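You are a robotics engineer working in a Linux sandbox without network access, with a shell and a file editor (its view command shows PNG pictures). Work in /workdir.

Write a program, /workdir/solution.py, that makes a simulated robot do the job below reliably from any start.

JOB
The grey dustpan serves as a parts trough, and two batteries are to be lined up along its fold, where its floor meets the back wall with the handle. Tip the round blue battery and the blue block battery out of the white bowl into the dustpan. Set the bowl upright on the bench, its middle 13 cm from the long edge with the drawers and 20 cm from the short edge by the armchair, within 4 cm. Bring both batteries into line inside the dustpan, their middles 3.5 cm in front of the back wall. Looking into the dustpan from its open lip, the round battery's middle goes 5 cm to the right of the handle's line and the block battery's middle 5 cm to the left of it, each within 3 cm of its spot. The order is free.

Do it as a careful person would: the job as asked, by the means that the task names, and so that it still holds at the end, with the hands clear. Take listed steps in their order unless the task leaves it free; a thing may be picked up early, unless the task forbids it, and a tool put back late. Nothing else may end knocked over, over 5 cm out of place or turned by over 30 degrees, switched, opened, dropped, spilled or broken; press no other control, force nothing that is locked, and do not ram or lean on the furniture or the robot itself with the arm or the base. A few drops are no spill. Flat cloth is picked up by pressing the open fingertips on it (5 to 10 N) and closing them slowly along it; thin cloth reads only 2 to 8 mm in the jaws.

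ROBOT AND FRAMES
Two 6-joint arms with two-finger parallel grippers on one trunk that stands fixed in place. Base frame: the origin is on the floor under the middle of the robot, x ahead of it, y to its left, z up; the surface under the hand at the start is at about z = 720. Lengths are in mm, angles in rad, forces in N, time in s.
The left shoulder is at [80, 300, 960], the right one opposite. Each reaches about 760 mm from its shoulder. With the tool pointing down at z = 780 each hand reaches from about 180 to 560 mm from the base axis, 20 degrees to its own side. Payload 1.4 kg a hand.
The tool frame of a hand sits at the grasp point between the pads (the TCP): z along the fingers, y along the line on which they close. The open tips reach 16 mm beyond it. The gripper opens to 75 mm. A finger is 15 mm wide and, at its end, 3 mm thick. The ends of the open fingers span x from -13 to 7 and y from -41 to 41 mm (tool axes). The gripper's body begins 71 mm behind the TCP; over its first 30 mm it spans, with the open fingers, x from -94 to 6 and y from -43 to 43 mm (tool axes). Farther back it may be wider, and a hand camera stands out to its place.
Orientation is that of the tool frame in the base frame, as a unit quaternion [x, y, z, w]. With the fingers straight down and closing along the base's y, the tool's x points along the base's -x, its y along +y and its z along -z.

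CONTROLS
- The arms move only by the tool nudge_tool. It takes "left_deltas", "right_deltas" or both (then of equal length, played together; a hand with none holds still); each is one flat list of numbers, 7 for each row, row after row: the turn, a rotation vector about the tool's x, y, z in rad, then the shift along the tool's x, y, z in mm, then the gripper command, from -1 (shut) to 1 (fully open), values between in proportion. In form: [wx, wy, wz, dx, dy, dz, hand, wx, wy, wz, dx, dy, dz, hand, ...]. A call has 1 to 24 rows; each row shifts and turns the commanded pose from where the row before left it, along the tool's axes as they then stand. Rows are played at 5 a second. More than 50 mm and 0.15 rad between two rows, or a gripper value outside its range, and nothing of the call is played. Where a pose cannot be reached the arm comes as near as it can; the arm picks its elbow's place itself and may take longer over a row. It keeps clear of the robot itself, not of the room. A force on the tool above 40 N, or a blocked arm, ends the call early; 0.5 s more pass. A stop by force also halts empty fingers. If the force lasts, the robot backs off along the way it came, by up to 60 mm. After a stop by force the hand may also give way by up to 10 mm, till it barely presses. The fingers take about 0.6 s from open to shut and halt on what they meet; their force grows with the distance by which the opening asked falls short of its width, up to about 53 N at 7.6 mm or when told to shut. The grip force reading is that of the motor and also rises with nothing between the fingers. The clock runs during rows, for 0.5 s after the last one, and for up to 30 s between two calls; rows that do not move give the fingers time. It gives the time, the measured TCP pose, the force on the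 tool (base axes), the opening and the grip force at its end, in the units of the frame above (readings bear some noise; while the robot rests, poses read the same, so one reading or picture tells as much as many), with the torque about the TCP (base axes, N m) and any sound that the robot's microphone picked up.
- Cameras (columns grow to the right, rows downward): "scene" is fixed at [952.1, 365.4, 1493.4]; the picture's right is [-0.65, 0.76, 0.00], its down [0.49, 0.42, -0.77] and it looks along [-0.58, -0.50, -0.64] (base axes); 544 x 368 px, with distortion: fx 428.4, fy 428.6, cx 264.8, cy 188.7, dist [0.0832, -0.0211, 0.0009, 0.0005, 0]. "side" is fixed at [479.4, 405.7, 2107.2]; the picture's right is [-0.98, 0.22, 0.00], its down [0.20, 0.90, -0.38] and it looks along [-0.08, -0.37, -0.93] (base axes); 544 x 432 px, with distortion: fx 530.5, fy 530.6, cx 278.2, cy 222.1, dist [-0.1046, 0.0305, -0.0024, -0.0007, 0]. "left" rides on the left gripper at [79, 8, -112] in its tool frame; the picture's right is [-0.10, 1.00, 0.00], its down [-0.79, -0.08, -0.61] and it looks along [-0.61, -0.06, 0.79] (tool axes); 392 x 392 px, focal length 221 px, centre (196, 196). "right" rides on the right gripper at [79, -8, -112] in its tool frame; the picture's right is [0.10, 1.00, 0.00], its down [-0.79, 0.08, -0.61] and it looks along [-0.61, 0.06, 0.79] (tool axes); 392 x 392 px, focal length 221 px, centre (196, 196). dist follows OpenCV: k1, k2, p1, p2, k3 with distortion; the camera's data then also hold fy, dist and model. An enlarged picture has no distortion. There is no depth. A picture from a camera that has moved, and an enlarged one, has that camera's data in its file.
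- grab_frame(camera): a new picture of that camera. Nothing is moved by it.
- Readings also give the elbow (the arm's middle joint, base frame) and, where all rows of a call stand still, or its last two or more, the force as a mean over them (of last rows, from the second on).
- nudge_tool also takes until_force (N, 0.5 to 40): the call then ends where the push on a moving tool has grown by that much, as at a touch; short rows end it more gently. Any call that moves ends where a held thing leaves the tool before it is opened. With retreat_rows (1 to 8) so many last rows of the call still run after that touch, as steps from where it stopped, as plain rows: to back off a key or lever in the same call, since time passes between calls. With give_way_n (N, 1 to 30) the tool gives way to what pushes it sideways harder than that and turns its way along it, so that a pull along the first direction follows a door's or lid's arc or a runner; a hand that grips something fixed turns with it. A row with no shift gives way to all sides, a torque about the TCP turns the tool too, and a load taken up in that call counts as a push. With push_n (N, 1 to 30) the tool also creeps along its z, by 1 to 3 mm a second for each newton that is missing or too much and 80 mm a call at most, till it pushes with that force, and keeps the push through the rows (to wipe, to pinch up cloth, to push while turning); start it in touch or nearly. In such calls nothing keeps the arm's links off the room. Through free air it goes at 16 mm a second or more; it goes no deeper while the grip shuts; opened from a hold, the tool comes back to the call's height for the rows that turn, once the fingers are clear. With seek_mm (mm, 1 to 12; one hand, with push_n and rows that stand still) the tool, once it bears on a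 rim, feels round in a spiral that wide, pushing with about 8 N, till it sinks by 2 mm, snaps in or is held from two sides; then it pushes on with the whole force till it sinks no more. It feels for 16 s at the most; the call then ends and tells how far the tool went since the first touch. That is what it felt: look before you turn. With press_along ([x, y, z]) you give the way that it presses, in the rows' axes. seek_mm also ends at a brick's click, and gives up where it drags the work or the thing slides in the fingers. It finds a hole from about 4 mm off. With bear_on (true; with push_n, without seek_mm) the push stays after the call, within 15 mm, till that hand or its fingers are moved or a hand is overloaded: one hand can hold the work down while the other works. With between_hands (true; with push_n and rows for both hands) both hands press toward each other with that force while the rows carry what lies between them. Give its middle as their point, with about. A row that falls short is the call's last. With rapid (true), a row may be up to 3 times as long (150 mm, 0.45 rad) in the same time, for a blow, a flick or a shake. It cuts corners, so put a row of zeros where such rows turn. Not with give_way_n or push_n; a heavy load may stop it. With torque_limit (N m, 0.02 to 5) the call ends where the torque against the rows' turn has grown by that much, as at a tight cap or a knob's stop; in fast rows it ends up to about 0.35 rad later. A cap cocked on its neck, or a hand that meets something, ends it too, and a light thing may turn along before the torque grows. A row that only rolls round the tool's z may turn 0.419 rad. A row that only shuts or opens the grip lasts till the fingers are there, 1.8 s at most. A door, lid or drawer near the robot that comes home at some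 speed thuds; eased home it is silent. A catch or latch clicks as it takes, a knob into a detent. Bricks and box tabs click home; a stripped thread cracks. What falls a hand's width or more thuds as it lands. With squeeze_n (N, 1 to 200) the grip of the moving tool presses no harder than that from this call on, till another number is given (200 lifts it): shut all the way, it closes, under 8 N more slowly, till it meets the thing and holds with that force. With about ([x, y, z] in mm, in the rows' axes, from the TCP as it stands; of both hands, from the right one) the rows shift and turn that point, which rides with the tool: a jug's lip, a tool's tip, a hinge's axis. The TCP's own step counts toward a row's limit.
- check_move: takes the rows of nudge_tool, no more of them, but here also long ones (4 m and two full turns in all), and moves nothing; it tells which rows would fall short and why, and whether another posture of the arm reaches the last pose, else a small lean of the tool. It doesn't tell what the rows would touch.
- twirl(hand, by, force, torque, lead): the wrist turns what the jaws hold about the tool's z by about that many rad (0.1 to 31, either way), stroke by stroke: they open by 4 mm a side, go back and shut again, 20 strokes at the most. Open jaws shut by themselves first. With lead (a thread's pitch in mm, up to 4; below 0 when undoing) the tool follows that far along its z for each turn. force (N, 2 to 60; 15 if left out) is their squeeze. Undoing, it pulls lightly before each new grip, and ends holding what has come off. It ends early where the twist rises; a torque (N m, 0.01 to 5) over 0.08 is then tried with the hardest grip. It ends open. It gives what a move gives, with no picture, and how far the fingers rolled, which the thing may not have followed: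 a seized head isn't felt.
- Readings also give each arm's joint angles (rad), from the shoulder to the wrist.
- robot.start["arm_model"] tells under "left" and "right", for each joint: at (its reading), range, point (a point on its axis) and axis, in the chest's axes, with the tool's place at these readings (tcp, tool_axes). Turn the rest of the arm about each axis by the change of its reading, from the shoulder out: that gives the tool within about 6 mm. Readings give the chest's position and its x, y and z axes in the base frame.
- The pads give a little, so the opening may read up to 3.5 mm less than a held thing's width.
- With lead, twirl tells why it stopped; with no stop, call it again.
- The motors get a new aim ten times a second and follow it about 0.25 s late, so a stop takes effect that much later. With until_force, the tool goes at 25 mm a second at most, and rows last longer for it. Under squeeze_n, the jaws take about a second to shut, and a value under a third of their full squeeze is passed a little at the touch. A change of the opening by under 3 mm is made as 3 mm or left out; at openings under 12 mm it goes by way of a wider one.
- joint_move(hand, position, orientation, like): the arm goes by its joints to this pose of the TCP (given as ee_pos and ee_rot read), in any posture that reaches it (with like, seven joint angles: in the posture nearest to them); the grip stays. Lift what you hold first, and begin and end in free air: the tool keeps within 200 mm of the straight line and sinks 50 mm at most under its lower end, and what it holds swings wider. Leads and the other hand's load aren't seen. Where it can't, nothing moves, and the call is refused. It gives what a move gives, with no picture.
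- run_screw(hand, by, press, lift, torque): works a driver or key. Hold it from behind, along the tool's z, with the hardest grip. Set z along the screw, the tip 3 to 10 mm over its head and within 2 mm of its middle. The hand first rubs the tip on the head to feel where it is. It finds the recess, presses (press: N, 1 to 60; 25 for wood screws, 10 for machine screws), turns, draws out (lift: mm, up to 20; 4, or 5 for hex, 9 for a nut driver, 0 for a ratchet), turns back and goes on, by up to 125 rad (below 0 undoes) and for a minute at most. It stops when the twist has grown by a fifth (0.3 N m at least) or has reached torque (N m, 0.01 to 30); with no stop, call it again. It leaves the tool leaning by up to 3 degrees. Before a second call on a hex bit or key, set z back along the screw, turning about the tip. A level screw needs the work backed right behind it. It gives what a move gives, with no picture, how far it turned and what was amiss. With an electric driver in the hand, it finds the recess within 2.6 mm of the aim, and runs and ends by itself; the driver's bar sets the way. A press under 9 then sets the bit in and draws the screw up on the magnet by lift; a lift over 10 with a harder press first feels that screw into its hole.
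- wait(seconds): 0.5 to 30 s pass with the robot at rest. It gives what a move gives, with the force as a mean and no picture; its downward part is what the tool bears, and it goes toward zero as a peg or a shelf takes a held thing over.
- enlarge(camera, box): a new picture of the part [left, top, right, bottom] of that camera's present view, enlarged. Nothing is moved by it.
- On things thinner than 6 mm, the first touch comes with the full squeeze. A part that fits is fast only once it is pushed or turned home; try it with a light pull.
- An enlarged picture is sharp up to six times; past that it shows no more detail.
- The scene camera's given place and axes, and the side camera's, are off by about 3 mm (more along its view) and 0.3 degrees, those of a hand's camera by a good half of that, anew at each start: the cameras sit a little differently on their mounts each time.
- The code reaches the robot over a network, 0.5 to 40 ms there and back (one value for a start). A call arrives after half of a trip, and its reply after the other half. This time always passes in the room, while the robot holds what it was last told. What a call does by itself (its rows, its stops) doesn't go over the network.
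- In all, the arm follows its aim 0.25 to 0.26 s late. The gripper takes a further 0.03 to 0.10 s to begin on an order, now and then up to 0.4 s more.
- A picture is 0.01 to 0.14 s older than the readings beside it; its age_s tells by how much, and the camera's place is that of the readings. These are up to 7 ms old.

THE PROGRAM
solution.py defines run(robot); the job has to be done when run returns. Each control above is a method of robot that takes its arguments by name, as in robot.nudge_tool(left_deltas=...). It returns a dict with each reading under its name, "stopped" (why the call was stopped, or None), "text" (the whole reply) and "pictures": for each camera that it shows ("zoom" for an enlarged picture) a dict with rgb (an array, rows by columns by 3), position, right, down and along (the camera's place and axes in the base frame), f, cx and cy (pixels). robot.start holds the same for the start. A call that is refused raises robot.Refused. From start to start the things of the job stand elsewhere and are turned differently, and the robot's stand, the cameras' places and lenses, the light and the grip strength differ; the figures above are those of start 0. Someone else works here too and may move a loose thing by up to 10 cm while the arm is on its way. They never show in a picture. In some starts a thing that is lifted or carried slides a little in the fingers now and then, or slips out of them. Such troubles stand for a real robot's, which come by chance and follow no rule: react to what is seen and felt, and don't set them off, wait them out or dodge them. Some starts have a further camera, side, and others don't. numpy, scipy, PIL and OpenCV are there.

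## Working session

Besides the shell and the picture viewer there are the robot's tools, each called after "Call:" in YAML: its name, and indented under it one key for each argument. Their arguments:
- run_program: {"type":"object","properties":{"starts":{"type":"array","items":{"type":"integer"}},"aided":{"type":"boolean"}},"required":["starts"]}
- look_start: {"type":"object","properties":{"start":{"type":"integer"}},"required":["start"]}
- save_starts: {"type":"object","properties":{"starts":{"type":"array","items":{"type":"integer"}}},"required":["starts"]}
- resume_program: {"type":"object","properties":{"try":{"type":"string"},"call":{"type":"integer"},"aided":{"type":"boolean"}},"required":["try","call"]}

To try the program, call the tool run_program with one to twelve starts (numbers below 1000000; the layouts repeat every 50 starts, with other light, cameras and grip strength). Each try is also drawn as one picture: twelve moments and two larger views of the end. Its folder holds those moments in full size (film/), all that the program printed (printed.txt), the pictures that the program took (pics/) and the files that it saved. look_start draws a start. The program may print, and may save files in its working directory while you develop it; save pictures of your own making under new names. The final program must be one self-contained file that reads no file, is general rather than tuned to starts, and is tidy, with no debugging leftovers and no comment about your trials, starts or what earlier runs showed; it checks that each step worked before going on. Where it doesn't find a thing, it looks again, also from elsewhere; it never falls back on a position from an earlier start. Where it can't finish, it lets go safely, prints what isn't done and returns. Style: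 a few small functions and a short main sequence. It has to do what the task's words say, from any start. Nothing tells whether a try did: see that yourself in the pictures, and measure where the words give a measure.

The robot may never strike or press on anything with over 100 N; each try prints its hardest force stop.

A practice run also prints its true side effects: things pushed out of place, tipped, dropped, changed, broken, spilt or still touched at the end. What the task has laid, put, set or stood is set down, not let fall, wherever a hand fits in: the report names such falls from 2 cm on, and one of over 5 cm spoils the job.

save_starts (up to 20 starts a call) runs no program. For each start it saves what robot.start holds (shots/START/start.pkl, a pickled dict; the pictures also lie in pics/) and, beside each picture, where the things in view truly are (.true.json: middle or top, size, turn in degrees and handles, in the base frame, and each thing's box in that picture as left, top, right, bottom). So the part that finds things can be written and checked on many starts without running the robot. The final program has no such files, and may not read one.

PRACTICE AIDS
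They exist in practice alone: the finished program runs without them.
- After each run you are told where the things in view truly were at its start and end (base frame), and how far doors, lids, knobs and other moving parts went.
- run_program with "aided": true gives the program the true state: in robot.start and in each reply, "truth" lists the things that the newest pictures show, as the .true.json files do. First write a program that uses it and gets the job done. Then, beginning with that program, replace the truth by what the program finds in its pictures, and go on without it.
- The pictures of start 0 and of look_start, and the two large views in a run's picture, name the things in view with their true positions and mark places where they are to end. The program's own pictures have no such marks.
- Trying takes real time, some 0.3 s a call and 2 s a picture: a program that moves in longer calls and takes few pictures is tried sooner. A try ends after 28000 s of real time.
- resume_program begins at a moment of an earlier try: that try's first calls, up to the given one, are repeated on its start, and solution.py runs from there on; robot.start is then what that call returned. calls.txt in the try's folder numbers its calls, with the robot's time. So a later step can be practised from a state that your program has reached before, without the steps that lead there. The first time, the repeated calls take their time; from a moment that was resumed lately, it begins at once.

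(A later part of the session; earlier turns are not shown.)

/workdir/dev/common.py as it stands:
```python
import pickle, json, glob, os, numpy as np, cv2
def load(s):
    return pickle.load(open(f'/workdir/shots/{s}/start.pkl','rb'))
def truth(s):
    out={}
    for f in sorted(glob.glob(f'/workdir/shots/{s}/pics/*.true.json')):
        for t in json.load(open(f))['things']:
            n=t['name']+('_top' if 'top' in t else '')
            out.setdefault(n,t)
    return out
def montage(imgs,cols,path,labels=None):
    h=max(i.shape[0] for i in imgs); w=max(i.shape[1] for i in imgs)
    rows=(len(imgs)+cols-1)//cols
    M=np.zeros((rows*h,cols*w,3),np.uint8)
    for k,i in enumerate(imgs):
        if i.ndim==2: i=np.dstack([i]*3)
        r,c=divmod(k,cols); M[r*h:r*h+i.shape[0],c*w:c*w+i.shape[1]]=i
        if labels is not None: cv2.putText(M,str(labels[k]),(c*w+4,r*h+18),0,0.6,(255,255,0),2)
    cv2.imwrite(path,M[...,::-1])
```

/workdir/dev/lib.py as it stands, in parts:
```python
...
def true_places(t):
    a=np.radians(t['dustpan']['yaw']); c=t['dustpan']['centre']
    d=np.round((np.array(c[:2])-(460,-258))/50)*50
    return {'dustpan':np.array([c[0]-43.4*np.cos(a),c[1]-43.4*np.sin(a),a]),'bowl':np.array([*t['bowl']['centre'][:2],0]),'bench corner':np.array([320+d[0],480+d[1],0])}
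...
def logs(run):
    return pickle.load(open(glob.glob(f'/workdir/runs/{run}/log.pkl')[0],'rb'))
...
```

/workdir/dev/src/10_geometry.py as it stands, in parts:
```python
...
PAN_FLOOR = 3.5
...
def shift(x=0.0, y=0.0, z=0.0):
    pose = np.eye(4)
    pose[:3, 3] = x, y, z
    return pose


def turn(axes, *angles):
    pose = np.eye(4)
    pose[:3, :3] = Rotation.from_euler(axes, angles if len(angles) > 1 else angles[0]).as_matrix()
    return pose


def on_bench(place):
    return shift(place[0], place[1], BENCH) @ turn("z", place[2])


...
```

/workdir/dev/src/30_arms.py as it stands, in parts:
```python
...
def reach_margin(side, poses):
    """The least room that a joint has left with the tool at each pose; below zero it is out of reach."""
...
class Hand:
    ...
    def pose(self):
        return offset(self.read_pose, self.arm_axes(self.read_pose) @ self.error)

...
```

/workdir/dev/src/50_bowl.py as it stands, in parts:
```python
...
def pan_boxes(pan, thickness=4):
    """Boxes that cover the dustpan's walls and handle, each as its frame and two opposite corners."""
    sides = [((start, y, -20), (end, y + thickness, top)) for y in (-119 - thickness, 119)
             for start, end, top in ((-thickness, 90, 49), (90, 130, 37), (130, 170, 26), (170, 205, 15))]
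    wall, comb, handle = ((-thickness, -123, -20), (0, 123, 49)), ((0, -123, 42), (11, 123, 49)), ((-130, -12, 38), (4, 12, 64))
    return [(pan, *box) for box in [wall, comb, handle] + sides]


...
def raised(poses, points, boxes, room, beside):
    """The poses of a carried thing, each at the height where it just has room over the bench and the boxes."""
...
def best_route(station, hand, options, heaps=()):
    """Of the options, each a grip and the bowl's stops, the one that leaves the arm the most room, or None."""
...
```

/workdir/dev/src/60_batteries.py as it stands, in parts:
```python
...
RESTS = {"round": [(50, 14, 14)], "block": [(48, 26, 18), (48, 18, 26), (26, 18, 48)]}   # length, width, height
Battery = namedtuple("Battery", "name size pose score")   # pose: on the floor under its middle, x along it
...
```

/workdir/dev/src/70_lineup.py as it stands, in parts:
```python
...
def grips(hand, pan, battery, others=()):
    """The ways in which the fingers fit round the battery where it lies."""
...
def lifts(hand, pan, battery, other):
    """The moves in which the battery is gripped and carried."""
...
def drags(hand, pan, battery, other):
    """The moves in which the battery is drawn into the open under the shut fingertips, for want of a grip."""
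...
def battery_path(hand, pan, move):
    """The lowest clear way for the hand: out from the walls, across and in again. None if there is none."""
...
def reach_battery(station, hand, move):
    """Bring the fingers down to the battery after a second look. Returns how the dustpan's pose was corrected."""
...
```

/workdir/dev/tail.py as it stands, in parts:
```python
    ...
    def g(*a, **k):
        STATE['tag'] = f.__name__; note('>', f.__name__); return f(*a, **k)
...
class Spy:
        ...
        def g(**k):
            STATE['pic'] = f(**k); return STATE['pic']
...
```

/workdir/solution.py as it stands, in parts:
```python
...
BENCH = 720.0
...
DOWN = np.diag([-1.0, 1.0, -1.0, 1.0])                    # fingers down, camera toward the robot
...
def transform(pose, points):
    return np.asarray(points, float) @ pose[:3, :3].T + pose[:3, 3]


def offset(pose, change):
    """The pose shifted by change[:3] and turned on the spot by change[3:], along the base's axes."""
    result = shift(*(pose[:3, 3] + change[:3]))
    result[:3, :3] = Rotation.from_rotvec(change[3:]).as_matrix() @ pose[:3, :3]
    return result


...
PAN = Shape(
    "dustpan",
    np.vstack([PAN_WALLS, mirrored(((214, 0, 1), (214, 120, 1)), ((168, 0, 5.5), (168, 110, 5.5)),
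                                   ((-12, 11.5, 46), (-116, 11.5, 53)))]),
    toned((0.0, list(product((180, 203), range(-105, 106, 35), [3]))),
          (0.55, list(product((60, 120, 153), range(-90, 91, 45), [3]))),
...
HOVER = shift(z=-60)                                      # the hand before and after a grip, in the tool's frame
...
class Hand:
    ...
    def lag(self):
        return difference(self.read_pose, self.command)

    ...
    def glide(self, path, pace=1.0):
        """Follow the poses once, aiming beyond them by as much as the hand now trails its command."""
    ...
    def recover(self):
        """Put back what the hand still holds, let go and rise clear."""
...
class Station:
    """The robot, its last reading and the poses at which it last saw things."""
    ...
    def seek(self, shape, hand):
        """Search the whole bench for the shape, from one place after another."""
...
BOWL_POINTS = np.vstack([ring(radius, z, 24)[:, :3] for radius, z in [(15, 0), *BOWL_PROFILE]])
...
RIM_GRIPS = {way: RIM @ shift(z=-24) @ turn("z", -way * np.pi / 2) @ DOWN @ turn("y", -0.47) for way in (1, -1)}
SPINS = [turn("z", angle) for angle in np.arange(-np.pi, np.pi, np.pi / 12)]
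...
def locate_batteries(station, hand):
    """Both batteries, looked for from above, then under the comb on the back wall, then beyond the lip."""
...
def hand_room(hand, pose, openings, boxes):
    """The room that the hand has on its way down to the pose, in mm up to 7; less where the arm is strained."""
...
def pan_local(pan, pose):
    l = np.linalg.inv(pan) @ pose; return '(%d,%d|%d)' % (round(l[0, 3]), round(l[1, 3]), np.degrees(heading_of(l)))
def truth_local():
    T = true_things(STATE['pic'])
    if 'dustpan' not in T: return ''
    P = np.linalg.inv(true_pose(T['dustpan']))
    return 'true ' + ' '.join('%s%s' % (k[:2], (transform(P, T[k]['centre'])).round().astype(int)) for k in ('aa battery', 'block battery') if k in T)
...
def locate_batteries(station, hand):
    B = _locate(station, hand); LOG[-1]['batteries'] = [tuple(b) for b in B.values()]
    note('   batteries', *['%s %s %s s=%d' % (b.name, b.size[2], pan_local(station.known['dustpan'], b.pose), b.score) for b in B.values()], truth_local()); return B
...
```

```bash
cd /workdir/dev; cat t11.py; cat tail.py; cat only_lineup.py; cat rep.py; cat build.sh; ls ../runs | tail -30
```

```text
# offline: planner on random battery placings
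from lib import *
import time,types
rng=np.random.default_rng(int(sys.argv[1])); hand=types.SimpleNamespace(side='right'); N=int(sys.argv[2]); t0=time.time(); n=0
for k in range(N):
    s=rng.integers(40); pan=on_bench(true_places(truth(s))['dustpan']); mode=k%3
    while True:
        B={}
        for name in RESTS:
            size=RESTS[name][rng.integers(2) if name=='block' else 0]; wide=name=='round' and mode==0
            B[name]=Battery(name,size,pan@shift(rng.uniform(7,110 if mode!=1 else 50),rng.uniform(-112,112) if wide else rng.normal(0,30),PAN_FLOOR)@turn('z',rng.uniform(0,np.pi)),1)
        a,b=B.values(); cl=lambda x,bx:clearance(transform(x.pose,battery_outline(x)),bx)
        w=[cl(x,pan_boxes(pan,30)) for x in(a,b)]; m=min(cl(a,[battery_box(b)]),cl(b,[battery_box(a)]))
        if min(w)>0 and m>0 and [w[0]<2,min(w)<2 and m<4,m<3][mode]: break
    o=['%d,%d|%d'%(*(np.linalg.inv(pan)@x.pose)[:2,3],np.degrees(heading_of(np.linalg.inv(pan)@x.pose))) for x in B.values()]; odd=False
    for step in range(8):
        if all(in_line(pan,x) for x in B.values()): break
        try: t,path=best_move(hand,pan,B)
        except Trouble as e: o.append('NONE'); odd=True; break
        n+=1; B[t.battery.name]=t.battery._replace(pose=t.goal); g=np.linalg.inv(pan)@t.goal; odd|=not t.grip.width or step>3
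        o.append('%s w%d l%.1f>%d,%d %s'%(t.battery.name[0],t.grip.width,np.arccos(-t.grip.pose[2,2]),round(g[0,3]),round(g[1,3]),'h%.0f'%(path[:,2,3].max()-740) if t.grip.width else 'DRAG'))
    if odd: print(s,mode,' | '.join(o),flush=True)
print(n/N,(time.time()-t0)/n)


# ==== development only
import pickle, time, traceback
LOG, TXT, STATE = [], [], {}
np.set_printoptions(suppress=True, linewidth=200)
def note(*a): TXT.append(' '.join(str(x) for x in a))
def true_things(r):
    return {t['name']: t for t in r.get('truth', []) if 'centre' in t}
def true_pose(t):
    a = np.radians(t['yaw']); c = t['centre']
    return on_bench((c[0] - 43.4 * np.cos(a), c[1] - 43.4 * np.sin(a), a)) if t['name'] == 'dustpan' else on_bench((c[0], c[1], a))
def brief(r):
    return ' '.join('%s(%d,%d,%d|%d,%d)' % (k[:3], *t['centre'], t['yaw'], t['tilt']) for k, t in true_things(r).items() if k in ('bowl', 'dustpan', 'aa battery', 'block battery'))
def wrap_method(cls, name, after):
    old = getattr(cls, name)
    def new(self, *a, **k):
        try: out = old(self, *a, **k)
        except Trouble as e:
            note('  !!', name, e); raise
        after(self, out, *a, **k); return out
    setattr(cls, name, new)
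def after_look(s, v, camera, box=None):
    LOG.append(dict(camera=camera, box=box, picture=v.picture, mount=v.mount.copy(), on_mount=v.on_mount, doubt=v.doubt, free=v.free, known=dict(s.known), tag=STATE.get('tag'), truth=true_things(STATE['pic']),
                    reading={k: x for k, x in s.reading.items() if k not in ('pictures', 'text')}))
    note('#%d look' % (len(LOG) - 1), camera, box or '', 't=%.0f' % STATE['pic'].get('time', -1), brief(STATE['pic']))
def after_spot(s, v, shape, camera):
    if not v: return note('   spot', shape.name, 'NOT FOUND')
    t = true_things(STATE['pic']).get(shape.name); p = s.known[shape.name]; h = s.hands.get(camera)
    LOG[-1].update(fit_mount=v.mount.copy(), shape=shape.name, fit_pose=p)
    note('   spot', shape.name, p[:2, 3].round(), np.degrees(heading_of(p)).round(1), 'err', (p - true_pose(t))[:2, 3].round() if t else '', np.round(STATE['fit'][2:], 2),
         *(('err', h.error[:3].round(), np.degrees(h.error[3:]).round(1)) if h else ()))
def after_glide(h, out, path, pace=1):
    e = difference(path[-1], h.pose); l = difference(h.command, h.read_pose)
    note('      %s t=%.1f' % (h.side[0], h.station.reading['time']), path[-1][:3, 3].round(), 'err', e[:3].round(), np.degrees(e[3:]).round(), 'lag', l[:3].round(), 'F', np.round(h.read('contact_force')), 'w', h.read('width'), 'm %.2f' % reach_margin(h.side, h.read_pose),
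         *[x for x in h.station.reading['text'].split('\n') if 'sound' in x or 'thud' in x])
wrap_method(Station, 'look', after_look); wrap_method(Station, 'spot', after_spot); wrap_method(Hand, 'glide', after_glide)
wrap_method(Hand, 'recover', lambda h, out: note('   recovered', h.side)); wrap_method(Hand, 'carry', lambda h, out, p: note('   carried')); wrap_method(Hand, 'touch_down', lambda h, out, p, **k: note('   touched', (h.pose - p)[:3, 3].round()))
wrap_method(Hand, 'set_opening', lambda h, out, o: note('      open', round(o), '->', h.read('width')))
def traced(f):
    def g(*a, **k):
        STATE['tag'] = f.__name__; note('>', f.__name__); return f(*a, **k)
    g.__name__ = f.__name__; return g
for n in ('survey tip_batteries put_bowl_away grip_bowl set_bowl_down watch_pan line_up reach_battery').split():
    if n in globals(): globals()[n] = traced(globals()[n])
_find = find
def find(*a):
    f = STATE['fit'] = _find(*a)
    if STATE.get('tag') == 'watch_pan': note('   watch', *(((f.pose - a[2])[:2, 3].round(), np.round(f[2:], 2)) if f else ['none']))
    return STATE['fit']
_holds = holds_battery
def holds_battery(station, hand):
    r = _holds(station, hand); note('   holds', r); LOG[-1]['tag'] = 'holds'; return r
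def pan_local(pan, pose):
    l = np.linalg.inv(pan) @ pose; return '(%d,%d|%d)' % (round(l[0, 3]), round(l[1, 3]), np.degrees(heading_of(l)))
def truth_local():
    T = true_things(STATE['pic'])
    if 'dustpan' not in T: return ''
    P = np.linalg.inv(true_pose(T['dustpan']))
    return 'true ' + ' '.join('%s%s' % (k[:2], (transform(P, T[k]['centre'])).round().astype(int)) for k in ('aa battery', 'block battery') if k in T)
_locate = locate_batteries
def locate_batteries(station, hand):
    B = _locate(station, hand); LOG[-1]['batteries'] = [tuple(b) for b in B.values()]
    note('   batteries', *['%s %s %s s=%d' % (b.name, b.size[2], pan_local(station.known['dustpan'], b.pose), b.score) for b in B.values()], truth_local()); return B
_best_move = best_move
def best_move(hand, pan, batteries):
    t, path = _best_move(hand, pan, batteries); g = t.grip
    note('   transfer', t.battery.name, 'w', g.width, 'o', g.opening, 'merit %.1f %.1f' % (g.merit, t.merit), 'lean %.2f' % np.arccos(-g.pose[2, 2]), '->', pan_local(pan, t.goal), 'n', len(path), 'h %.0f' % (path[:, 2, 3].max() - 740) if g.width else 'DRAG'); return t, path
_convincing = convincing
def convincing(b):
    LOG[-1].setdefault('batteries', []).append(tuple(b))
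    if STATE.get('tag') == 'reach_battery': note('   seen', b.name, pan_local(LOG[-1]['known']['dustpan'], b.pose), 's=%d' % b.score, truth_local())
    return _convincing(b)
class Spy:
    def __init__(s, r): s.r = r
    def __getattr__(s, n):
        f = getattr(s.r, n)
        if n not in ('grab_frame', 'enlarge'): return f
        def g(**k):
            STATE['pic'] = f(**k); return STATE['pic']
        return g
_run = run
def run(robot):
    robot = Spy(robot)
    t0 = time.process_time()
    try: _run(robot)
    except Exception: note(traceback.format_exc()); print(traceback.format_exc()[-600:])
    finally:
        note('cpu', time.process_time() - t0)
        pickle.dump(LOG, open('log.pkl', 'wb')); open('log.txt', 'w').write('\n'.join(TXT) + '\n')
def _run(robot):
    station = Station(robot)
    station.seek(PAN, station.hands['right'])
    print(accomplish(station, line_up, 7))
# summary of runs: python3 rep.py PREFIX [grep]
import glob,sys,re
for r in sorted(glob.glob('/workdir/runs/%s*'%sys.argv[1]),key=lambda r:(r[14:17],int(r.split('start')[-1]))):
    try: T=open(r+'/log.txt').read().split('\n')
    except: print(r,'no log'); continue
    print('==',r[14:],open(r+'/printed.txt').read().strip().replace('\n',' / ')[:400])
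    for l in T:
        if re.search(sys.argv[2] if len(sys.argv)>2 else '!!|NOT FOUND|transfer|batteries|Traceback',l) and not l.startswith('>'): print(l[:170])
#!/bin/bash
cd /workdir; if [ "$1" = final ]; then cat dev/src/*.py > solution.py; else cat dev/src/*.py dev/tail.py > solution.py; fi; python3 -c "import ast;ast.parse(open('solution.py').read())"; wc -l solution.py
006_start2
007_start0
008_start1
009_start2
009_start3
009_start32
009_start4
009_start5
009_start6
009_start8
009_start9
010_start2
011_start10
011_start11
011_start12
011_start13
011_start14
011_start15
011_start16
011_start7
012_start13
012_start16
012_start17
012_start18
012_start19
012_start20
012_start21
012_start22
012_start23
012_start24
```

```bash
cd /workdir/dev; cat lib.py; cat > t17.py <<'E'
# offline: why a given placing has no lift
from lib import *
import types
hand=types.SimpleNamespace(side='right'); pan=on_bench((460,-300,np.pi/2))
cases=[('round',95,-99,150),('round',38,-101,157),('round',71,-97,140),('round',10,-27,95),('round',24,15,140),('round',20,-55,58),('round',12,-12,80),('round',11,-47,78),('block',27,-10,135),('round',58,-107,0),('round',22,-5,118),('round',27,99,-151)]
for name,u,v,a in cases:
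    b=Battery(name,RESTS[name][0],pan@shift(u,v,PAN_FLOOR)@turn('z',np.radians(a)),1); on='block' if name=='round' else 'round'
    o=Battery(on,RESTS[on][0],pan@shift(130,0,PAN_FLOOR)@turn('z',np.pi/2),1)
    G=list(grips(hand,pan,b,[o])); L=sorted(lifts(hand,pan,b,o),key=lambda m:-m.merit); D=list(drags(hand,pan,b,o))
    ok=[battery_path(hand,pan,m) is not None for m in L[:20]]
    print(name,u,v,a,'grips',len(G),'lifts',len(L),'ok',sum(ok),'drags',len(D), [(round(np.arccos(-g.pose[2,2]),2),g.width,g.opening,round(g.merit,1)) for g in G[:3]])
E
python3 t17.py; python3 rep.py 01 'batteries' | grep -A1 '^==' | grep -v '^--' | cut -c1-150
```

```text
import glob,sys
sys.path.insert(0,'/workdir/dev')
from common import load,truth,montage,pickle,json,os
for f in sorted(glob.glob('/workdir/dev/src/*.py')): exec(compile(open(f).read(),f,'exec'))
np.set_printoptions(suppress=True,linewidth=200,precision=2)
def true_places(t):
    a=np.radians(t['dustpan']['yaw']); c=t['dustpan']['centre']
    d=np.round((np.array(c[:2])-(460,-258))/50)*50
    return {'dustpan':np.array([c[0]-43.4*np.cos(a),c[1]-43.4*np.sin(a),a]),'bowl':np.array([*t['bowl']['centre'][:2],0]),'bench corner':np.array([320+d[0],480+d[1],0])}
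def paint(view,pts,mount=None,col=(255,0,0),im=None):
    if im is None: im=view.picture['rgb'].copy(); im[view.free==0]=im[view.free==0]//2+np.uint8([0,40,0])
    for u in view.project(pts,mount):
        if abs(u).max()<5000: cv2.circle(im,tuple(u.round().astype(int).tolist()),1,col,-1)
    return im
def logs(run):
    return pickle.load(open(glob.glob(f'/workdir/runs/{run}/log.pkl')[0],'rb'))
def view_of(e,fitted=False):
    v=View(e['picture']); v.on_mount=e['on_mount']; v.doubt=e['doubt']; v.free=e['free']; v.set_mount(e.get('fit_mount',e['mount']) if fitted else e['mount']); return v
def true_pose(t):
    a=np.radians(t['yaw']); c=t['centre']
    return on_bench((c[0]-43.4*np.cos(a),c[1]-43.4*np.sin(a),a)) if t['name']=='dustpan' else on_bench((c[0],c[1],a))
SH={s.name:s for s in (PAN,BOWL,CORNER)}
round 95 -99 150 grips 0 lifts 0 ok 0 drags 0 []
round 38 -101 157 grips 0 lifts 0 ok 0 drags 0 []
round 71 -97 140 grips 0 lifts 0 ok 0 drags 0 []
round 10 -27 95 grips 2 lifts 0 ok 0 drags 6 [(np.float64(0.55), 50, 70, np.float64(3.2)), (np.float64(0.55), 50, 61, np.float64(2.2))]
round 24 15 140 grips 2 lifts 6 ok 6 drags 0 [(np.float64(0.3), 14, 34, np.float64(6.8)), (np.float64(0.3), 14, 25, 6.5)]
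round 20 -55 58 grips 0 lifts 0 ok 0 drags 4 []
round 12 -12 80 grips 2 lifts 0 ok 0 drags 6 [(np.float64(0.55), 50, 70, np.float64(1.9)), (np.float64(0.55), 50, 61, np.float64(1.4))]
round 11 -47 78 grips 0 lifts 0 ok 0 drags 3 []
block 27 -10 135 grips 0 lifts 0 ok 0 drags 0 []
round 58 -107 0 grips 0 lifts 0 ok 0 drags 0 []
round 22 -5 118 grips 0 lifts 0 ok 0 drags 12 []
round 27 99 -151 grips 0 lifts 0 ok 0 drags 11 []
== 010_start2 True
   batteries block 26 (89,2|-32) s=978 round 14 (81,-32|-12) s=392 true aa[ 80 -31  11] bl[85  4 17]
== 011_start7 
   batteries block 18 (48,4|-85) s=943 round 14 (33,28|-160) s=423 true aa[32 28 10] bl[46  1 18]
== 011_start10 
   batteries block 18 (75,1|-9) s=1243 round 14 (95,-66|24) s=398 true aa[ 93 -65  11] bl[70  2 12]
== 011_start11 tip_batteries: the bowl is no longer where it was
   batteries block 18 (94,9|-16) s=1283 round 14 (11,-27|95) s=253 true aa[ 11 -26  10] bl[91 11 13]
== 011_start12 line_up: the block battery is no longer where it was
   batteries block 18 (73,3|-19) s=1315 round 14 (8,-51|-89) s=212 true aa[ 10 -39  10] bl[72  5 12]
== 011_start13 line_up: a battery is not to be seen / line_up: a battery is not to be seen / line_up: a battery is not to be seen / line_up: there is 
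   batteries block 26 (57,-187|-83) s=294 round 14 (5,-158|-8) s=226 true aa[585 -17  13] bl[591  16  14]
== 011_start14 
   batteries block 18 (60,-18|-4) s=1277 round 14 (90,-26|83) s=481 true aa[ 88 -24  11] bl[ 57 -16  12]
== 011_start15 
   batteries block 18 (84,-18|0) s=1313 round 14 (114,8|97) s=584 true aa[113  10  11] bl[ 79 -15  12]
== 011_start16 tip_batteries: the right hand is held back
   batteries block 18 (78,-8|-35) s=1373 round 14 (103,17|122) s=461 true aa[105  18  11] bl[81 -8 12]
== 012_start13 tip_batteries: the bowl is no longer where it was / tip_batteries: the bowl is no longer where it was / tip_batteries: the bowl is no l
== 012_start16 line_up: there is no room to grip a battery / line_up: there is no room to grip a battery / line_up: there is no room to grip a battery
   batteries round 14 (62,-108|-11) s=573 block 18 (79,0|-3) s=965 true aa[  58 -107   11] bl[74  1 12]
== 012_start17 tip_batteries: the bowl cannot be made out from above / tip_batteries: the bowl cannot be made out from above / tip_batteries: the bowl
== 012_start18 
   batteries block 18 (66,20|77) s=1322 round 14 (69,-18|-145) s=333 true aa[ 65 -17  11] bl[63 19 12]
== 012_start19 put_bowl_away: the bowl is no longer where it was
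   batteries block 18 (54,-34|45) s=1037 round 14 (85,1|99) s=568 true aa[84  4 11] bl[ 55 -30  12]
== 012_start20 line_up: the fingers missed the round battery / line_up: the fingers missed the round battery / line_up: the fingers missed the round b
   batteries block 18 (57,-61|-79) s=1224 round 14 (24,-7|118) s=395 true aa[22 -5 10] bl[ 55 -57  12]
== 012_start21 
   batteries block 26 (78,9|3) s=898 round 14 (29,-26|5) s=468 true aa[ 27 -24  11] bl[73 11 17]
== 012_start22 
   batteries block 18 (73,24|13) s=1266 round 14 (139,-39|50) s=482 true aa[140 -36  12] bl[72 25 12]
== 012_start23 
   batteries block 18 (57,-59|75) s=1381 round 14 (82,-33|121) s=526 true aa[ 78 -31  11] bl[ 55 -56  12]
== 012_start24 line_up: stopped in row 3 (right hand): the force on the tool passed its limit at 41 N (the readings are from after the stop); the comm
   batteries block 18 (54,-34|-73) s=1293 round 14 (29,98|-151) s=463 true aa[27 99 10] bl[ 52 -31  12]
```

```bash
cd /workdir/runs; for s in 16 20 24; do echo == $s; grep -n -m1 -B3 -A6 '> line_up' 012_start$s/log.txt | cut -c1-150; done; head -3 012_start16/calls.txt; cd ../dev; python3 - <<'E'
from lib import *
print([int(np.degrees(true_places(truth(s))['dustpan'][2])) for s in range(40)])
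print([true_places(truth(s))['dustpan'][:2].round().astype(int).tolist() for s in range(40)])
E
```

```text
== 16
136-#16 look left  t=-1 bow(498,327,751|-57,0) dus(510,-208,752|90,0) aa (617,-193,731|-103,167) blo(509,-177,732|177,90)
137-   spot bench corner [368. 537.] 0.6 err  [ 0.94  0.8  13.31] drift [-0.  0. -1.] twist [ 0.1  0.9 -0.3]
138-      l t=145.2 [300. 300. 970.] err [3. 4. 1.] [0. 0. 1.] lag [3. 3. 0.] F [4. 1. 1.] w 74.8 m 0.25
139:> line_up
140-      r t=149.0 [ 493. -183.  908.] err [ 1. -3.  6.] [-0. -0. -0.] lag [ 1. -2.  3.] F [-6. -3. -2.] w 74.5 m 0.29
141-#17 look right  t=-1 bow(498,327,751|-57,0) dus(510,-208,752|90,0) aa (617,-193,731|-103,167) blo(509,-177,732|177,90)
142-   spot dustpan [ 513. -252.] 90.4 err [ 3. -0.] [0.86 0.56 4.87] drift [0. 0. 1.] twist [-0.6  2.7 -0.1]
143-#18 look right [93, 0, 284, 191] t=-1 bow(498,327,751|-57,0) dus(510,-208,752|90,0) aa (617,-193,731|-103,167) blo(509,-177,732|177,90)
144-   batteries round 14 (62,-108|-11) s=573 block 18 (79,0|-3) s=965 true aa[  58 -107   11] bl[74  1 12]
145-   transfer block w 48 o 68 room 7 merit 17.2 lean 0.00 -> (35,-50|89) n 17 h 11
== 20
178-#19 look left  t=-1 bow(501,331,751|18,0) dus(510,-208,752|90,0) aa (515,-229,730|29,75) blo(567,-196,732|100,90)
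179-   spot bench corner [360. 529.] 4.3 err  [ 0.93  0.78 12.51] drift [-1.  0. -0.] twist [-0.8 -0.7  1.2]
180-      l t=181.2 [300. 300. 970.] err [ 4. -0. -2.] [-0.  0. -1.] lag [ 2.  1. -1.] F [2. 0. 0.] w 74.8 m 0.24
181:> line_up
182-      r t=184.9 [ 490. -180.  908.] err [-2. -2.  3.] [-0. -0. -1.] lag [-1. -1.  2.] F [-6. -1. -4.] w 75.0 m 0.31
183-#20 look right  t=-1 bow(501,331,751|18,0) dus(510,-208,752|90,0) aa (515,-229,730|29,75) blo(567,-196,732|100,90)
184-   spot dustpan [ 510. -253.] 90.2 err [-0. -2.] [0.85 0.56 5.11] drift [0. 0. 0.] twist [ 0.3  1.6 -1.2]
185-#21 look right [92, 0, 288, 196] t=-1 bow(501,331,751|18,0) dus(510,-208,752|90,0) aa (515,-229,730|29,75) blo(567,-196,732|100,90)
186-   batteries block 18 (57,-61|-79) s=1224 round 14 (24,-7|118) s=395 true aa[22 -5 10] bl[ 55 -57  12]
187-   transfer block w 26 o 46 room 7 merit 11.5 lean 0.30 -> (90,-50|-90) n 5 h 11
== 24
135-#16 look left  t=-1 bow(409,334,751|-66,0) dus(410,-208,752|90,0) aa (311,-224,730|118,95) blo(441,-199,732|-75,90)
136-   spot bench corner [267. 547.] -0.9 err  [ 0.94  0.79 13.34] drift [ 0.  0. -6.] twist [ 1.1  2.6 -0.1]
137-      l t=138.9 [300. 300. 970.] err [ 3. -1.  3.] [-0. -0.  0.] lag [ 2.  2. -1.] F [-5.  0. -2.] w 74.7 m 0.26
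138:> line_up
139-      r t=142.7 [ 410. -178.  909.] err [-1. -3.  1.] [ 0. -0. -1.] lag [-1. -1.  1.] F [-4. -2. -1.] w 75.0 m 0.35
140-#17 look right  t=-1 bow(409,334,751|-66,0) dus(410,-208,752|90,0) aa (311,-224,730|118,95) blo(441,-199,732|-75,90)
141-   spot dustpan [ 416. -251.] 91.2 err [6. 1.] [0.88 0.58 4.99] drift [ 0. -0.  3.] twist [ 1.5  1.7 -0.8]
142-#18 look right [93, 2, 286, 195] t=-1 bow(409,334,751|-66,0) dus(410,-208,752|90,0) aa (311,-224,730|118,95) blo(441,-199,732|-75,90)
143-   batteries block 18 (54,-34|-73) s=1293 round 14 (29,98|-151) s=463 true aa[27 99 10] bl[ 52 -31  12]
144-   transfer block w 48 o 68 room 7 merit 18.5 lean 0.00 -> (35,-50|-90) n 6 h 11
1 2.6 s nudge_tool
2 4.5 s nudge_tool
3 5.9 s nudge_tool
[90, 90, 90, 90, 90, 90, 90, 92, 90, -95, 90, 90, 90, 90, 90, 90, 90, 90, 90, 90, 90, 90, 90, 90, 90, 90, 90, 90, 90, 90, 90, 90, -91, -88, 86, 90, 90, -91, 90, 90]
[[460, -301], [410, -351], [460, -301], [460, -301], [460, -301], [510, -301], [460, -301], [429, -245], [410, -251], [479, -239], [460, -301], [460, -351], [510, -301], [460, -301], [410, -351], [460, -351], [510, -251], [460, -251], [460, -351], [460, -301], [510, -251], [460, -301], [460, -351], [510, -251], [410, -251], [460, -301], [510, -301], [410, -301], [410, -301], [460, -301], [460, -351], [460, -301], [430, -90], [425, -116], [374, -314], [510, -301], [460, -351], [431, -167], [460, -301], [460, -251]]
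```

```bash
cd /workdir/runs; awk '$2>138 && $2<150' 012_start16/calls.txt | tr '\n' ';'; echo; awk '$2>176 && $2<186' 012_start20/calls.txt | tr '\n' ';'; echo; awk '$2>134 && $2<143' 012_start24/calls.txt | tr '\n' ';'; ls 012_start16 012_start16/pics | head -40
```

```text
99 138.4 s nudge_tool;100 139.6 s nudge_tool;101 143.3 s nudge_tool;102 143.4 s grab_frame;103 145.2 s nudge_tool;104 149.0 s nudge_tool;105 149.0 s grab_frame;106 149.2 s enlarge;
135 179.2 s nudge_tool;136 179.2 s grab_frame;137 181.2 s nudge_tool;138 184.9 s nudge_tool;139 185.0 s grab_frame;140 185.0 s enlarge;
99 134.7 s nudge_tool;100 137.2 s nudge_tool;101 137.2 s grab_frame;102 138.9 s nudge_tool;103 142.7 s nudge_tool;104 142.7 s grab_frame;105 142.8 s enlarge;012_start16:
calls.txt
film
film.png
log.pkl
log.txt
pics
printed.txt
solution.py

012_start16/pics:
000_left.json
000_left.png
000_right.json
000_right.png
000_scene.json
000_scene.png
000_side.json
000_side.png
005_left.json
005_left.png
007_scene.json
007_scene.png
008_scene.json
008_scene.png
011_right.json
011_right.png
013_right.json
013_right.png
014_zoom.json
014_zoom.png
021_right.json
021_right.png
025_scene.json
025_scene.png
030_scene.json
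030_scene.png
040_scene.json
040_scene.png
076_right.json
```

```bash
cd /workdir/dev; python3 - <<'E'
from lib import *
from PIL import Image
ims=[]
for r,i in (('012_start16',18),('012_start20',21),('012_start24',18)):
    ims.append(cv2.resize(logs(r)[i]['picture']['rgb'],(480,480)))
Image.fromarray(np.hstack(ims)).save('a.png')
E
```

```text
(no output)
```

View /workdir/dev/a.png

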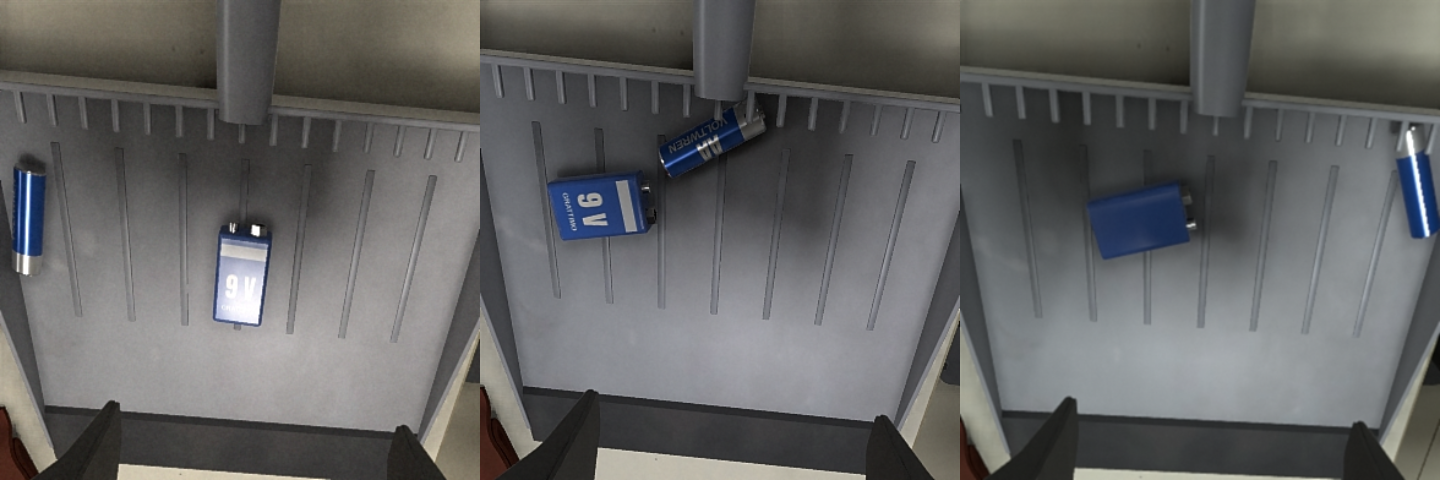

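```bash
cd /workdir/dev; cat > exp.py <<'E'
def toward(way, angle):
    return offset(np.eye(4), np.r_[0, 0, 0, angle * np.cross((0, 0, 1), way)])
def exp_drag(station, name='round'):
    hand = station.hands['right']
    B, pan = locate_batteries(station, hand), station.known['dustpan']
    b, other = B[name], B['block' if name == 'round' else 'round']
    print('at', pan_local(pan, b.pose), truth_local(), 'grips', len(list(grips(hand, pan, b))))
    way = (pan @ shift(110, 0, PAN_FLOOR) - b.pose)[:3, 3]; way /= np.linalg.norm(way)
    opts = []
    for q, lean, slide in product(range(8), (0, .2, .4, .6), (0, -14, 14)):
        top = b.pose @ shift(slide, 0, b.size[2])
        pose = shift(*top[:3, 3]) @ toward(way, lean) @ shift(*-top[:3, 3]) @ top @ turn('z', q * np.pi / 4) @ shift(z=16) @ DOWN
        opts.append((hand_room(hand, pan, pose, (0,), [other]) - 4 * lean - abs(slide) / 10, q, lean, slide, pose))
    m, q, lean, slide, pose = max(opts, key=lambda o: o[0]); print('drag', round(m, 1), q, lean, slide)
    move = Move(b, other, Grip(np.linalg.inv(b.pose) @ shift(z=-7) @ pose, 0, 0, 0), None, 0)
    reach_battery(station, hand, move)
    p0 = hand.pose; print('tip height', round(transform(p0, (0, 0, 16))[2] - BENCH - PAN_FLOOR, 1), 'lag', hand.lag[:3].round())
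    hand.glide([shift(*30 * way - (0, 0, 3)) @ hand.pose], pace=0.2)
    print('moved', ((hand.pose - p0)[:3, 3] @ pan[:3, :3]).round())
    hand.move(hand.pose @ HOVER, pace=0.5, within=20)
def _run(robot):
    station = Station(robot)
    station.seek(PAN, station.hands['right'])
    for _ in range(3):
        try: exp_drag(station)
        except Trouble as e: print(e); station.hands['right'].recover()
    locate_batteries(station, station.hands['right']); print(truth_local())
E
./build.sh; cat exp.py >> ../solution.py
```

```text
1127 solution.py
```

Call:
resume_program:
  try: "012_start16"
  call: 103
  aided: true

```text
start 16: the program ran to its end; ended at 222 s after 67 calls; force stops 0; side effects: none; picture: runs/013_start16/film.png
truly, at the start (base frame, mm): bowl middle [470.0, 108.0, 751.0], turned -106.0 degrees; dustpan middle [510.0, -208.0, 752.0], turned 90.0 degrees; aa battery middle [489.0, 102.0, 732.0], turned -106.0 degrees; dustpan top [510.0, -170.0, 725.0], turned 90.0 degrees; block battery middle [456.0, 112.0, 749.0], turned -106.0 degrees; speaker panel middle [692.0, -290.0, 732.0], turned -102.0 degrees; middle bench drawer middle [548.0, -245.0, 586.0], slid to 0.0 (shut 0.0, open 330.0); nail brush middle [440.0, -670.0, 737.0], turned -105.0 degrees; speaker cabinet middle [765.0, -108.0, 760.0], turned -122.0 degrees; sponge middle [550.0, -680.0, 736.0]
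truly, at the end (base frame, mm): bowl middle [498.0, 327.0, 751.0], turned -57.0 degrees; dustpan middle [517.0, -207.0, 752.0], turned 91.0 degrees; aa battery middle [627.0, -193.0, 731.0], turned -89.0 degrees; dustpan top [517.0, -169.0, 725.0], turned 91.0 degrees; block battery middle [516.0, -176.0, 732.0], turned 178.0 degrees; speaker panel middle [692.0, -290.0, 732.0], turned -102.0 degrees; speaker cabinet middle [765.0, -108.0, 760.0], turned -122.0 degrees; middle bench drawer middle [548.0, -245.0, 586.0], slid to 0.0 (shut 0.0, open 330.0); jar lid middle [836.0, -198.0, 786.0], turned -90.0 degrees; towel middle [753.0, 9.0, 730.0], its own corners [[852.0, 96.0, 724.0], [869.0, -52.0, 723.0], [657.0, -77.0, 723.0], [633.0, 22.0, 724.0]], 43% lying open; jar middle [836.0, -198.0, 754.0], turned -90.0 degrees
truly, parts that move: middle bench drawer slides from 0 (shut) to 330 (open) mm: 0 at the start, 0 to 0 on the way, 0 at the end; left bench drawer slides from 0 (shut) to 330 (open) mm: 0 at the start, 0 to 0 on the way, 0 at the end
at (58,-108|-12) true aa[  58 -107   11] bl[74  1 12] grips 0
drag 4.9 1 0.4 0
tip height 20.7 lag [ -4.  -1. -12.]
moved [ 8. 25. -9.]
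at (58,-112|0) true aa[  57 -111   11] bl[74  1 12] grips 0
drag 3.8 0 0.6 0
tip height 19.4 lag [ -2.  -1. -12.]
moved [  8.  24. -12.]
at (58,-113|-2) true aa[  57 -110   11] bl[74  2 12] grips 0
drag 3.0 0 0.6 0
tip height 7.2 lag [ 1. -1. -5.]
moved [ 9. 19. -0.]
true aa[  55 -110   11] bl[74  0 12]
```

Call:
resume_program:
  try: "012_start20"
  call: 137
  aided: true

```text
start 20: the program ran to its end; ended at 255 s after 66 calls; force stops 0; side effects: none; picture: runs/014_start20/film.png
truly, at the start (base frame, mm): bowl middle [443.0, 87.0, 751.0], turned 8.0 degrees; dustpan middle [510.0, -208.0, 752.0], turned 90.0 degrees; aa battery middle [440.0, 107.0, 732.0], turned 8.0 degrees; dustpan top [510.0, -170.0, 725.0], turned 90.0 degrees; block battery middle [445.0, 72.0, 749.0], turned 8.0 degrees; speaker panel middle [692.0, -290.0, 732.0], turned -102.0 degrees; middle bench drawer middle [548.0, -245.0, 586.0], slid to 0.0 (shut 0.0, open 330.0); left bench drawer middle [548.0, 218.0, 586.0], slid to 0.0 (shut 0.0, open 330.0); nail brush middle [440.0, -670.0, 737.0], turned -105.0 degrees; speaker cabinet middle [765.0, -108.0, 760.0], turned -122.0 degrees; sponge middle [550.0, -680.0, 736.0]
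truly, at the end (base frame, mm): bowl middle [501.0, 331.0, 751.0], turned 18.0 degrees; dustpan middle [510.0, -208.0, 752.0], turned 90.0 degrees; aa battery middle [515.0, -230.0, 730.0], turned 29.0 degrees; dustpan top [510.0, -170.0, 725.0], turned 90.0 degrees; block battery middle [567.0, -196.0, 732.0], turned 100.0 degrees; speaker panel middle [692.0, -290.0, 732.0], turned -102.0 degrees; speaker cabinet middle [765.0, -108.0, 760.0], turned -122.0 degrees; middle bench drawer middle [548.0, -245.0, 586.0], slid to 0.0 (shut 0.0, open 330.0); jar lid middle [836.0, -198.0, 786.0], turned -90.0 degrees; towel middle [753.0, 9.0, 730.0], its own corners [[852.0, 96.0, 724.0], [869.0, -52.0, 723.0], [657.0, -77.0, 723.0], [633.0, 22.0, 724.0]], 43% lying open; jar middle [836.0, -198.0, 754.0], turned -90.0 degrees
truly, parts that move: middle bench drawer slides from 0 (shut) to 330 (open) mm: 0 at the start, 0 to 0 on the way, 0 at the end; left bench drawer slides from 0 (shut) to 330 (open) mm: 0 at the start, 0 to 0 on the way, 0 at the end
at (24,-7|119) true aa[22 -5 10] bl[ 55 -57  12] grips 0
drag 6.2 5 0.2 0
tip height 13.0 lag [-5.  0. -9.]
moved [25.  6. -6.]
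at (27,-5|119) true aa[25 -4 10] bl[ 55 -57  12] grips 0
drag 6.2 5 0.2 0
tip height 16.2 lag [-2. -0. -5.]
moved [26.  3. -3.]
at (25,-6|118) true aa[25 -4 10] bl[ 55 -57  12] grips 0
drag 6.2 5 0.2 0
tip height 14.6 lag [-2.  1. -5.]
moved [27.  2. -3.]
true aa[21 -5 10] bl[ 55 -57  12]
```

Call:
resume_program:
  try: "012_start24"
  call: 102
  aided: true

```text
start 24: the program ran to its end; ended at 209 s after 61 calls; force stops 0; side effects: none; picture: runs/015_start24/film.png
truly, at the start (base frame, mm): bowl middle [390.0, 73.0, 751.0], turned -92.0 degrees; dustpan middle [410.0, -208.0, 752.0], turned 90.0 degrees; aa battery middle [410.0, 72.0, 732.0], turned -92.0 degrees; dustpan top [410.0, -170.0, 725.0], turned 90.0 degrees; block battery middle [375.0, 74.0, 749.0], turned -92.0 degrees; speaker panel middle [592.0, -290.0, 732.0], turned -102.0 degrees; middle bench drawer middle [448.0, -245.0, 586.0], slid to 0.0 (shut 0.0, open 330.0); left bench drawer middle [448.0, 218.0, 586.0], slid to 0.0 (shut 0.0, open 330.0); speaker cabinet middle [665.0, -108.0, 760.0], turned -122.0 degrees; jar lid middle [736.0, -198.0, 786.0], turned -90.0 degrees; speaker housing middle [728.0, 205.0, 733.0], turned -150.0 degrees; jar middle [736.0, -198.0, 754.0], turned -90.0 degrees; nail brush middle [340.0, -670.0, 737.0], turned -105.0 degrees; sponge middle [450.0, -680.0, 736.0]; towel middle [653.0, 9.0, 730.0], its own corners [[752.0, 96.0, 724.0], [769.0, -52.0, 723.0], [557.0, -77.0, 723.0], [533.0, 22.0, 724.0]], 43% lying open; work cloth middle [793.0, 270.0, 721.0], its own corners [[687.0, 370.0, 722.0], [539.0, 6.0, 721.0], [919.0, -75.0, 721.0], [1084.0, 494.0, 721.0]], 98% lying open
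truly, at the end (base frame, mm): bowl middle [409.0, 334.0, 751.0], turned -66.0 degrees; dustpan middle [410.0, -208.0, 752.0], turned 90.0 degrees; aa battery middle [335.0, -212.0, 730.0], turned 127.0 degrees; dustpan top [410.0, -170.0, 725.0], turned 90.0 degrees; block battery middle [441.0, -199.0, 732.0], turned -75.0 degrees; speaker panel middle [592.0, -290.0, 732.0], turned -102.0 degrees; speaker cabinet middle [665.0, -108.0, 760.0], turned -122.0 degrees; middle bench drawer middle [448.0, -245.0, 586.0], slid to 0.0 (shut 0.0, open 330.0); jar lid middle [736.0, -198.0, 786.0], turned -90.0 degrees; towel middle [653.0, 9.0, 730.0], its own corners [[752.0, 96.0, 724.0], [769.0, -52.0, 723.0], [557.0, -77.0, 723.0], [533.0, 22.0, 724.0]], 43% lying open; jar middle [736.0, -198.0, 754.0], turned -90.0 degrees; left bench drawer middle [448.0, 218.0, 586.0], slid to 0.0 (shut 0.0, open 330.0)
truly, parts that move: middle bench drawer slides from 0 (shut) to 330 (open) mm: 0 at the start, 0 to 0 on the way, 0 at the end; left bench drawer slides from 0 (shut) to 330 (open) mm: 0 at the start, 0 to 0 on the way, 0 at the end
at (28,98|-152) true aa[27 99 10] bl[ 52 -31  12] grips 0
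drag 6.5 3 0 0
tip height 17.9 lag [-1.  5. -5.]
moved [ 19. -23.  -7.]
at (31,92|-146) true aa[30 93 10] bl[ 52 -31  12] grips 0
drag 7.0 3 0 0
tip height 19.5 lag [-4.  2. -4.]
moved [ 17. -21.  -5.]
at (34,87|-144) true aa[33 88 10] bl[ 52 -31  12] grips 0
drag 7.0 2 0 0
tip height 13.7 lag [ 2.  1. -3.]
moved [ 16. -24.  -5.]
true aa[39 75 10] bl[ 52 -31  12]
```

```bash
cd /workdir/dev; cat > t18.py <<'E'
from lib import *
import types,time
hand=types.SimpleNamespace(side='right')
def tipped(pan, tilt, spin, skew, lead=25):
    tilted = turn("y", -np.radians(tilt))
    return pan @ shift(100) @ turn("z", skew) @ shift(lead-transform(tilted, (-86, 0, 61))[0]) @ tilted @ turn("z", spin)
for s in list(range(0,40,3))+[7,32,37,34,20,14]:
    P=true_places(truth(s)); st=types.SimpleNamespace(known={k:on_bench(v) for k,v in P.items()}); bowl,pan=st.known['bowl'],st.known['dustpan']; o=[]
    sg=-np.sign(pan[1,0])
    for skew in (0,sg*.8,sg*1.2,sg*1.57,sg*1.9):
        best=None
        for end in (-0.17,-0.8,0.5):
            r=best_route(st,hand,[(grip,[bowl@spin,tipped(pan,25,way*late,skew),*(tipped(pan,t,end*way,skew) for t in (60,100))]) for (way,grip),spin,late in product(RIM_GRIPS.items(),SPINS,(-0.8,-0.17,0.3,0.8))])
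            o.append('%.2f'%r.merit if r else ' -- ')
        o.append('|')
    print(s,P['bowl'][:2].round(),*o,flush=True)
E
time python3 t18.py
```

```text
0 [449.  84.] 0.56 0.58  --  |  --  0.39  --  |  --   --   --  |  --   --   --  |  --  0.42  --  |
3 [426. 110.] 0.57 0.59  --  |  --  0.40  --  |  --   --   --  |  --   --   --  |  --  0.43  --  |
6 [457. 113.] 0.56 0.58  --  |  --  0.39  --  |  --   --   --  |  --   --   --  |  --  0.42  --  |
9 [502.  66.] 0.40  --   --  |  --  0.55  --  |  --   --   --  |  --   --   --  |  --   --   --  |
12 [456.  46.] 0.57  --   --  |  --  0.35  --  |  --   --   --  |  --   --   --  |  --  0.31  --  |
15 [422.  69.] 0.48 0.55  --  |  --  0.52  --  |  --   --   --  |  --   --   --  |  --  0.33  --  |
18 [393. -13.] 0.49 0.56  --  |  --  0.53  --  |  --   --   --  |  --   --   --  |  --  0.34  --  |
21 [464. 110.] 0.56 0.57  --  |  --  0.39  --  |  --   --   --  |  --   --   --  |  --  0.42  --  |
24 [390.  73.] 0.60 0.60  --  |  --   --   --  |  --   --   --  |  --  0.31  --  |  --  0.58  --  |
27 [359. 100.] 0.58 0.61  --  |  --  0.44  --  |  --   --   --  |  --   --   --  |  --  0.53  --  |
30 [463.  75.] 0.47 0.53  --  |  --  0.51  --  |  --   --   --  |  --   --   --  |  --  0.32  --  |
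33 [448. 132.] 0.38  --   --  |  --  0.54  --  |  --  0.44  --  |  --   --   --  |  --   --   --  |
36 [427.  48.] 0.48 0.54  --  |  --  0.52  --  |  --   --   --  |  --   --   --  |  --  0.33  --  |
39 [396. 182.] 0.60 0.60  --  |  --   --   --  |  --   --   --  |  --   --   --  |  --  0.52  --  |
7 [477. 109.] 0.57 0.57  --  |  --   --   --  |  --   --   --  |  --   --   --  |  --  0.54  --  |
32 [425. 194.]  --   --   --  | 0.57 0.57  --  |  --  0.55  --  |  --   --   --  |  --   --   --  |
37 [465.  99.] 0.41  --   --  |  --  0.57  --  |  --  0.37  --  |  --   --   --  |  --   --   --  |
34 [354. 131.] 0.59 0.61  --  |  --  0.43  --  |  --   --   --  |  --   --   --  |  --  0.60  --  |
20 [443.  87.] 0.58  --   --  |  --   --   --  |  --   --   --  |  --   --   --  | 0.57  --   --  |
14 [383.  53.] 0.48 0.60  --  |  --  0.58  --  |  --   --   --  |  --   --   --  |  --  0.41  --  |
real	0m28.847s
user	0m28.212s
sys	0m0.724s
```

```bash
cd /workdir/dev; cat > t19.py <<'E'
from lib import *
import types,time
def tipped(pan, tilt, spin, skew, lead=25):
    tilted = turn("y", -np.radians(tilt))
    return pan @ shift(100) @ turn("z", skew) @ shift(lead-transform(tilted, (-86, 0, 61))[0]) @ tilted @ turn("z", spin)
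pans=[on_bench(true_places(truth(s))['dustpan']) for s in (0,1,5,16,24,11)]
spins=np.arange(-2.1,2.2,0.3); print('      ',' '.join('%4.1f'%s for s in spins))
for way,grip in RIM_GRIPS.items():
  for skew in (-2,-1.57,-1.2,-.8,0,.8,1.2,1.57,2):
    o=[]
    for sp in spins:
        m=min(reach_margin('right',raised([tipped(pan,t,sp,skew) for t in (60,80,100)],BOWL_POINTS,pan_boxes(pan),16,16)@grip).min() for pan in pans)
        o.append('%4.2f'%m if m>0 else '   .')
    print('%2d %4.1f'%(way,skew),*o)
E
time python3 t19.py
```

```text
       -2.1 -1.8 -1.5 -1.2 -0.9 -0.6 -0.3  0.0  0.3  0.6  0.9  1.2  1.5  1.8  2.1
 1 -2.0    .    .    .    .    .    .    .    .    .    .    .    .    .    .    .
 1 -1.6    .    .    .    .    .    .    . 0.01    .    .    .    .    .    .    .
 1 -1.2    .    .    .    .    .    . 0.14    .    .    .    .    .    .    .    .
 1 -0.8    .    .    .    . 0.03 0.19 0.29 0.01    .    .    .    .    .    .    .
 1  0.0    .    .    .    .    . 0.22 0.26 0.20    .    .    .    .    .    .    .
 1  0.8    .    .    .    .    .    .    .    .    .    .    .    .    .    .    .
 1  1.2    .    .    .    .    .    .    .    .    .    .    .    .    .    .    .
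 1  1.6    .    .    .    .    .    .    .    .    .    .    .    .    .    .    .
 1  2.0    .    .    .    .    .    .    .    .    .    .    .    .    .    .    .
-1 -2.0    .    .    .    .    .    .    . 0.01 0.27 0.28 0.07    .    .    .    .
-1 -1.6    .    .    .    .    .    .    .    . 0.12 0.04    .    .    .    .    .
-1 -1.2    .    .    .    .    .    .    . 0.07    .    .    .    .    .    .    .
-1 -0.8    .    .    .    .    .    .    .    .    .    .    .    .    .    .    .
-1  0.0    .    .    .    .    .    .    .    .    .    .    .    .    .    .    .
-1  0.8    .    .    .    .    .    .    .    .    .    .    .    .    .    .    .
-1  1.2    .    .    .    .    .    .    .    .    .    .    .    .    .    .    .
-1  1.6    .    .    .    .    .    .    .    .    .    .    .    .    .    .    .
-1  2.0    .    .    .    .    .    .    .    .    .    .    .    .    .    .    .
real	0m1.677s
user	0m1.686s
sys	0m0.107s
```

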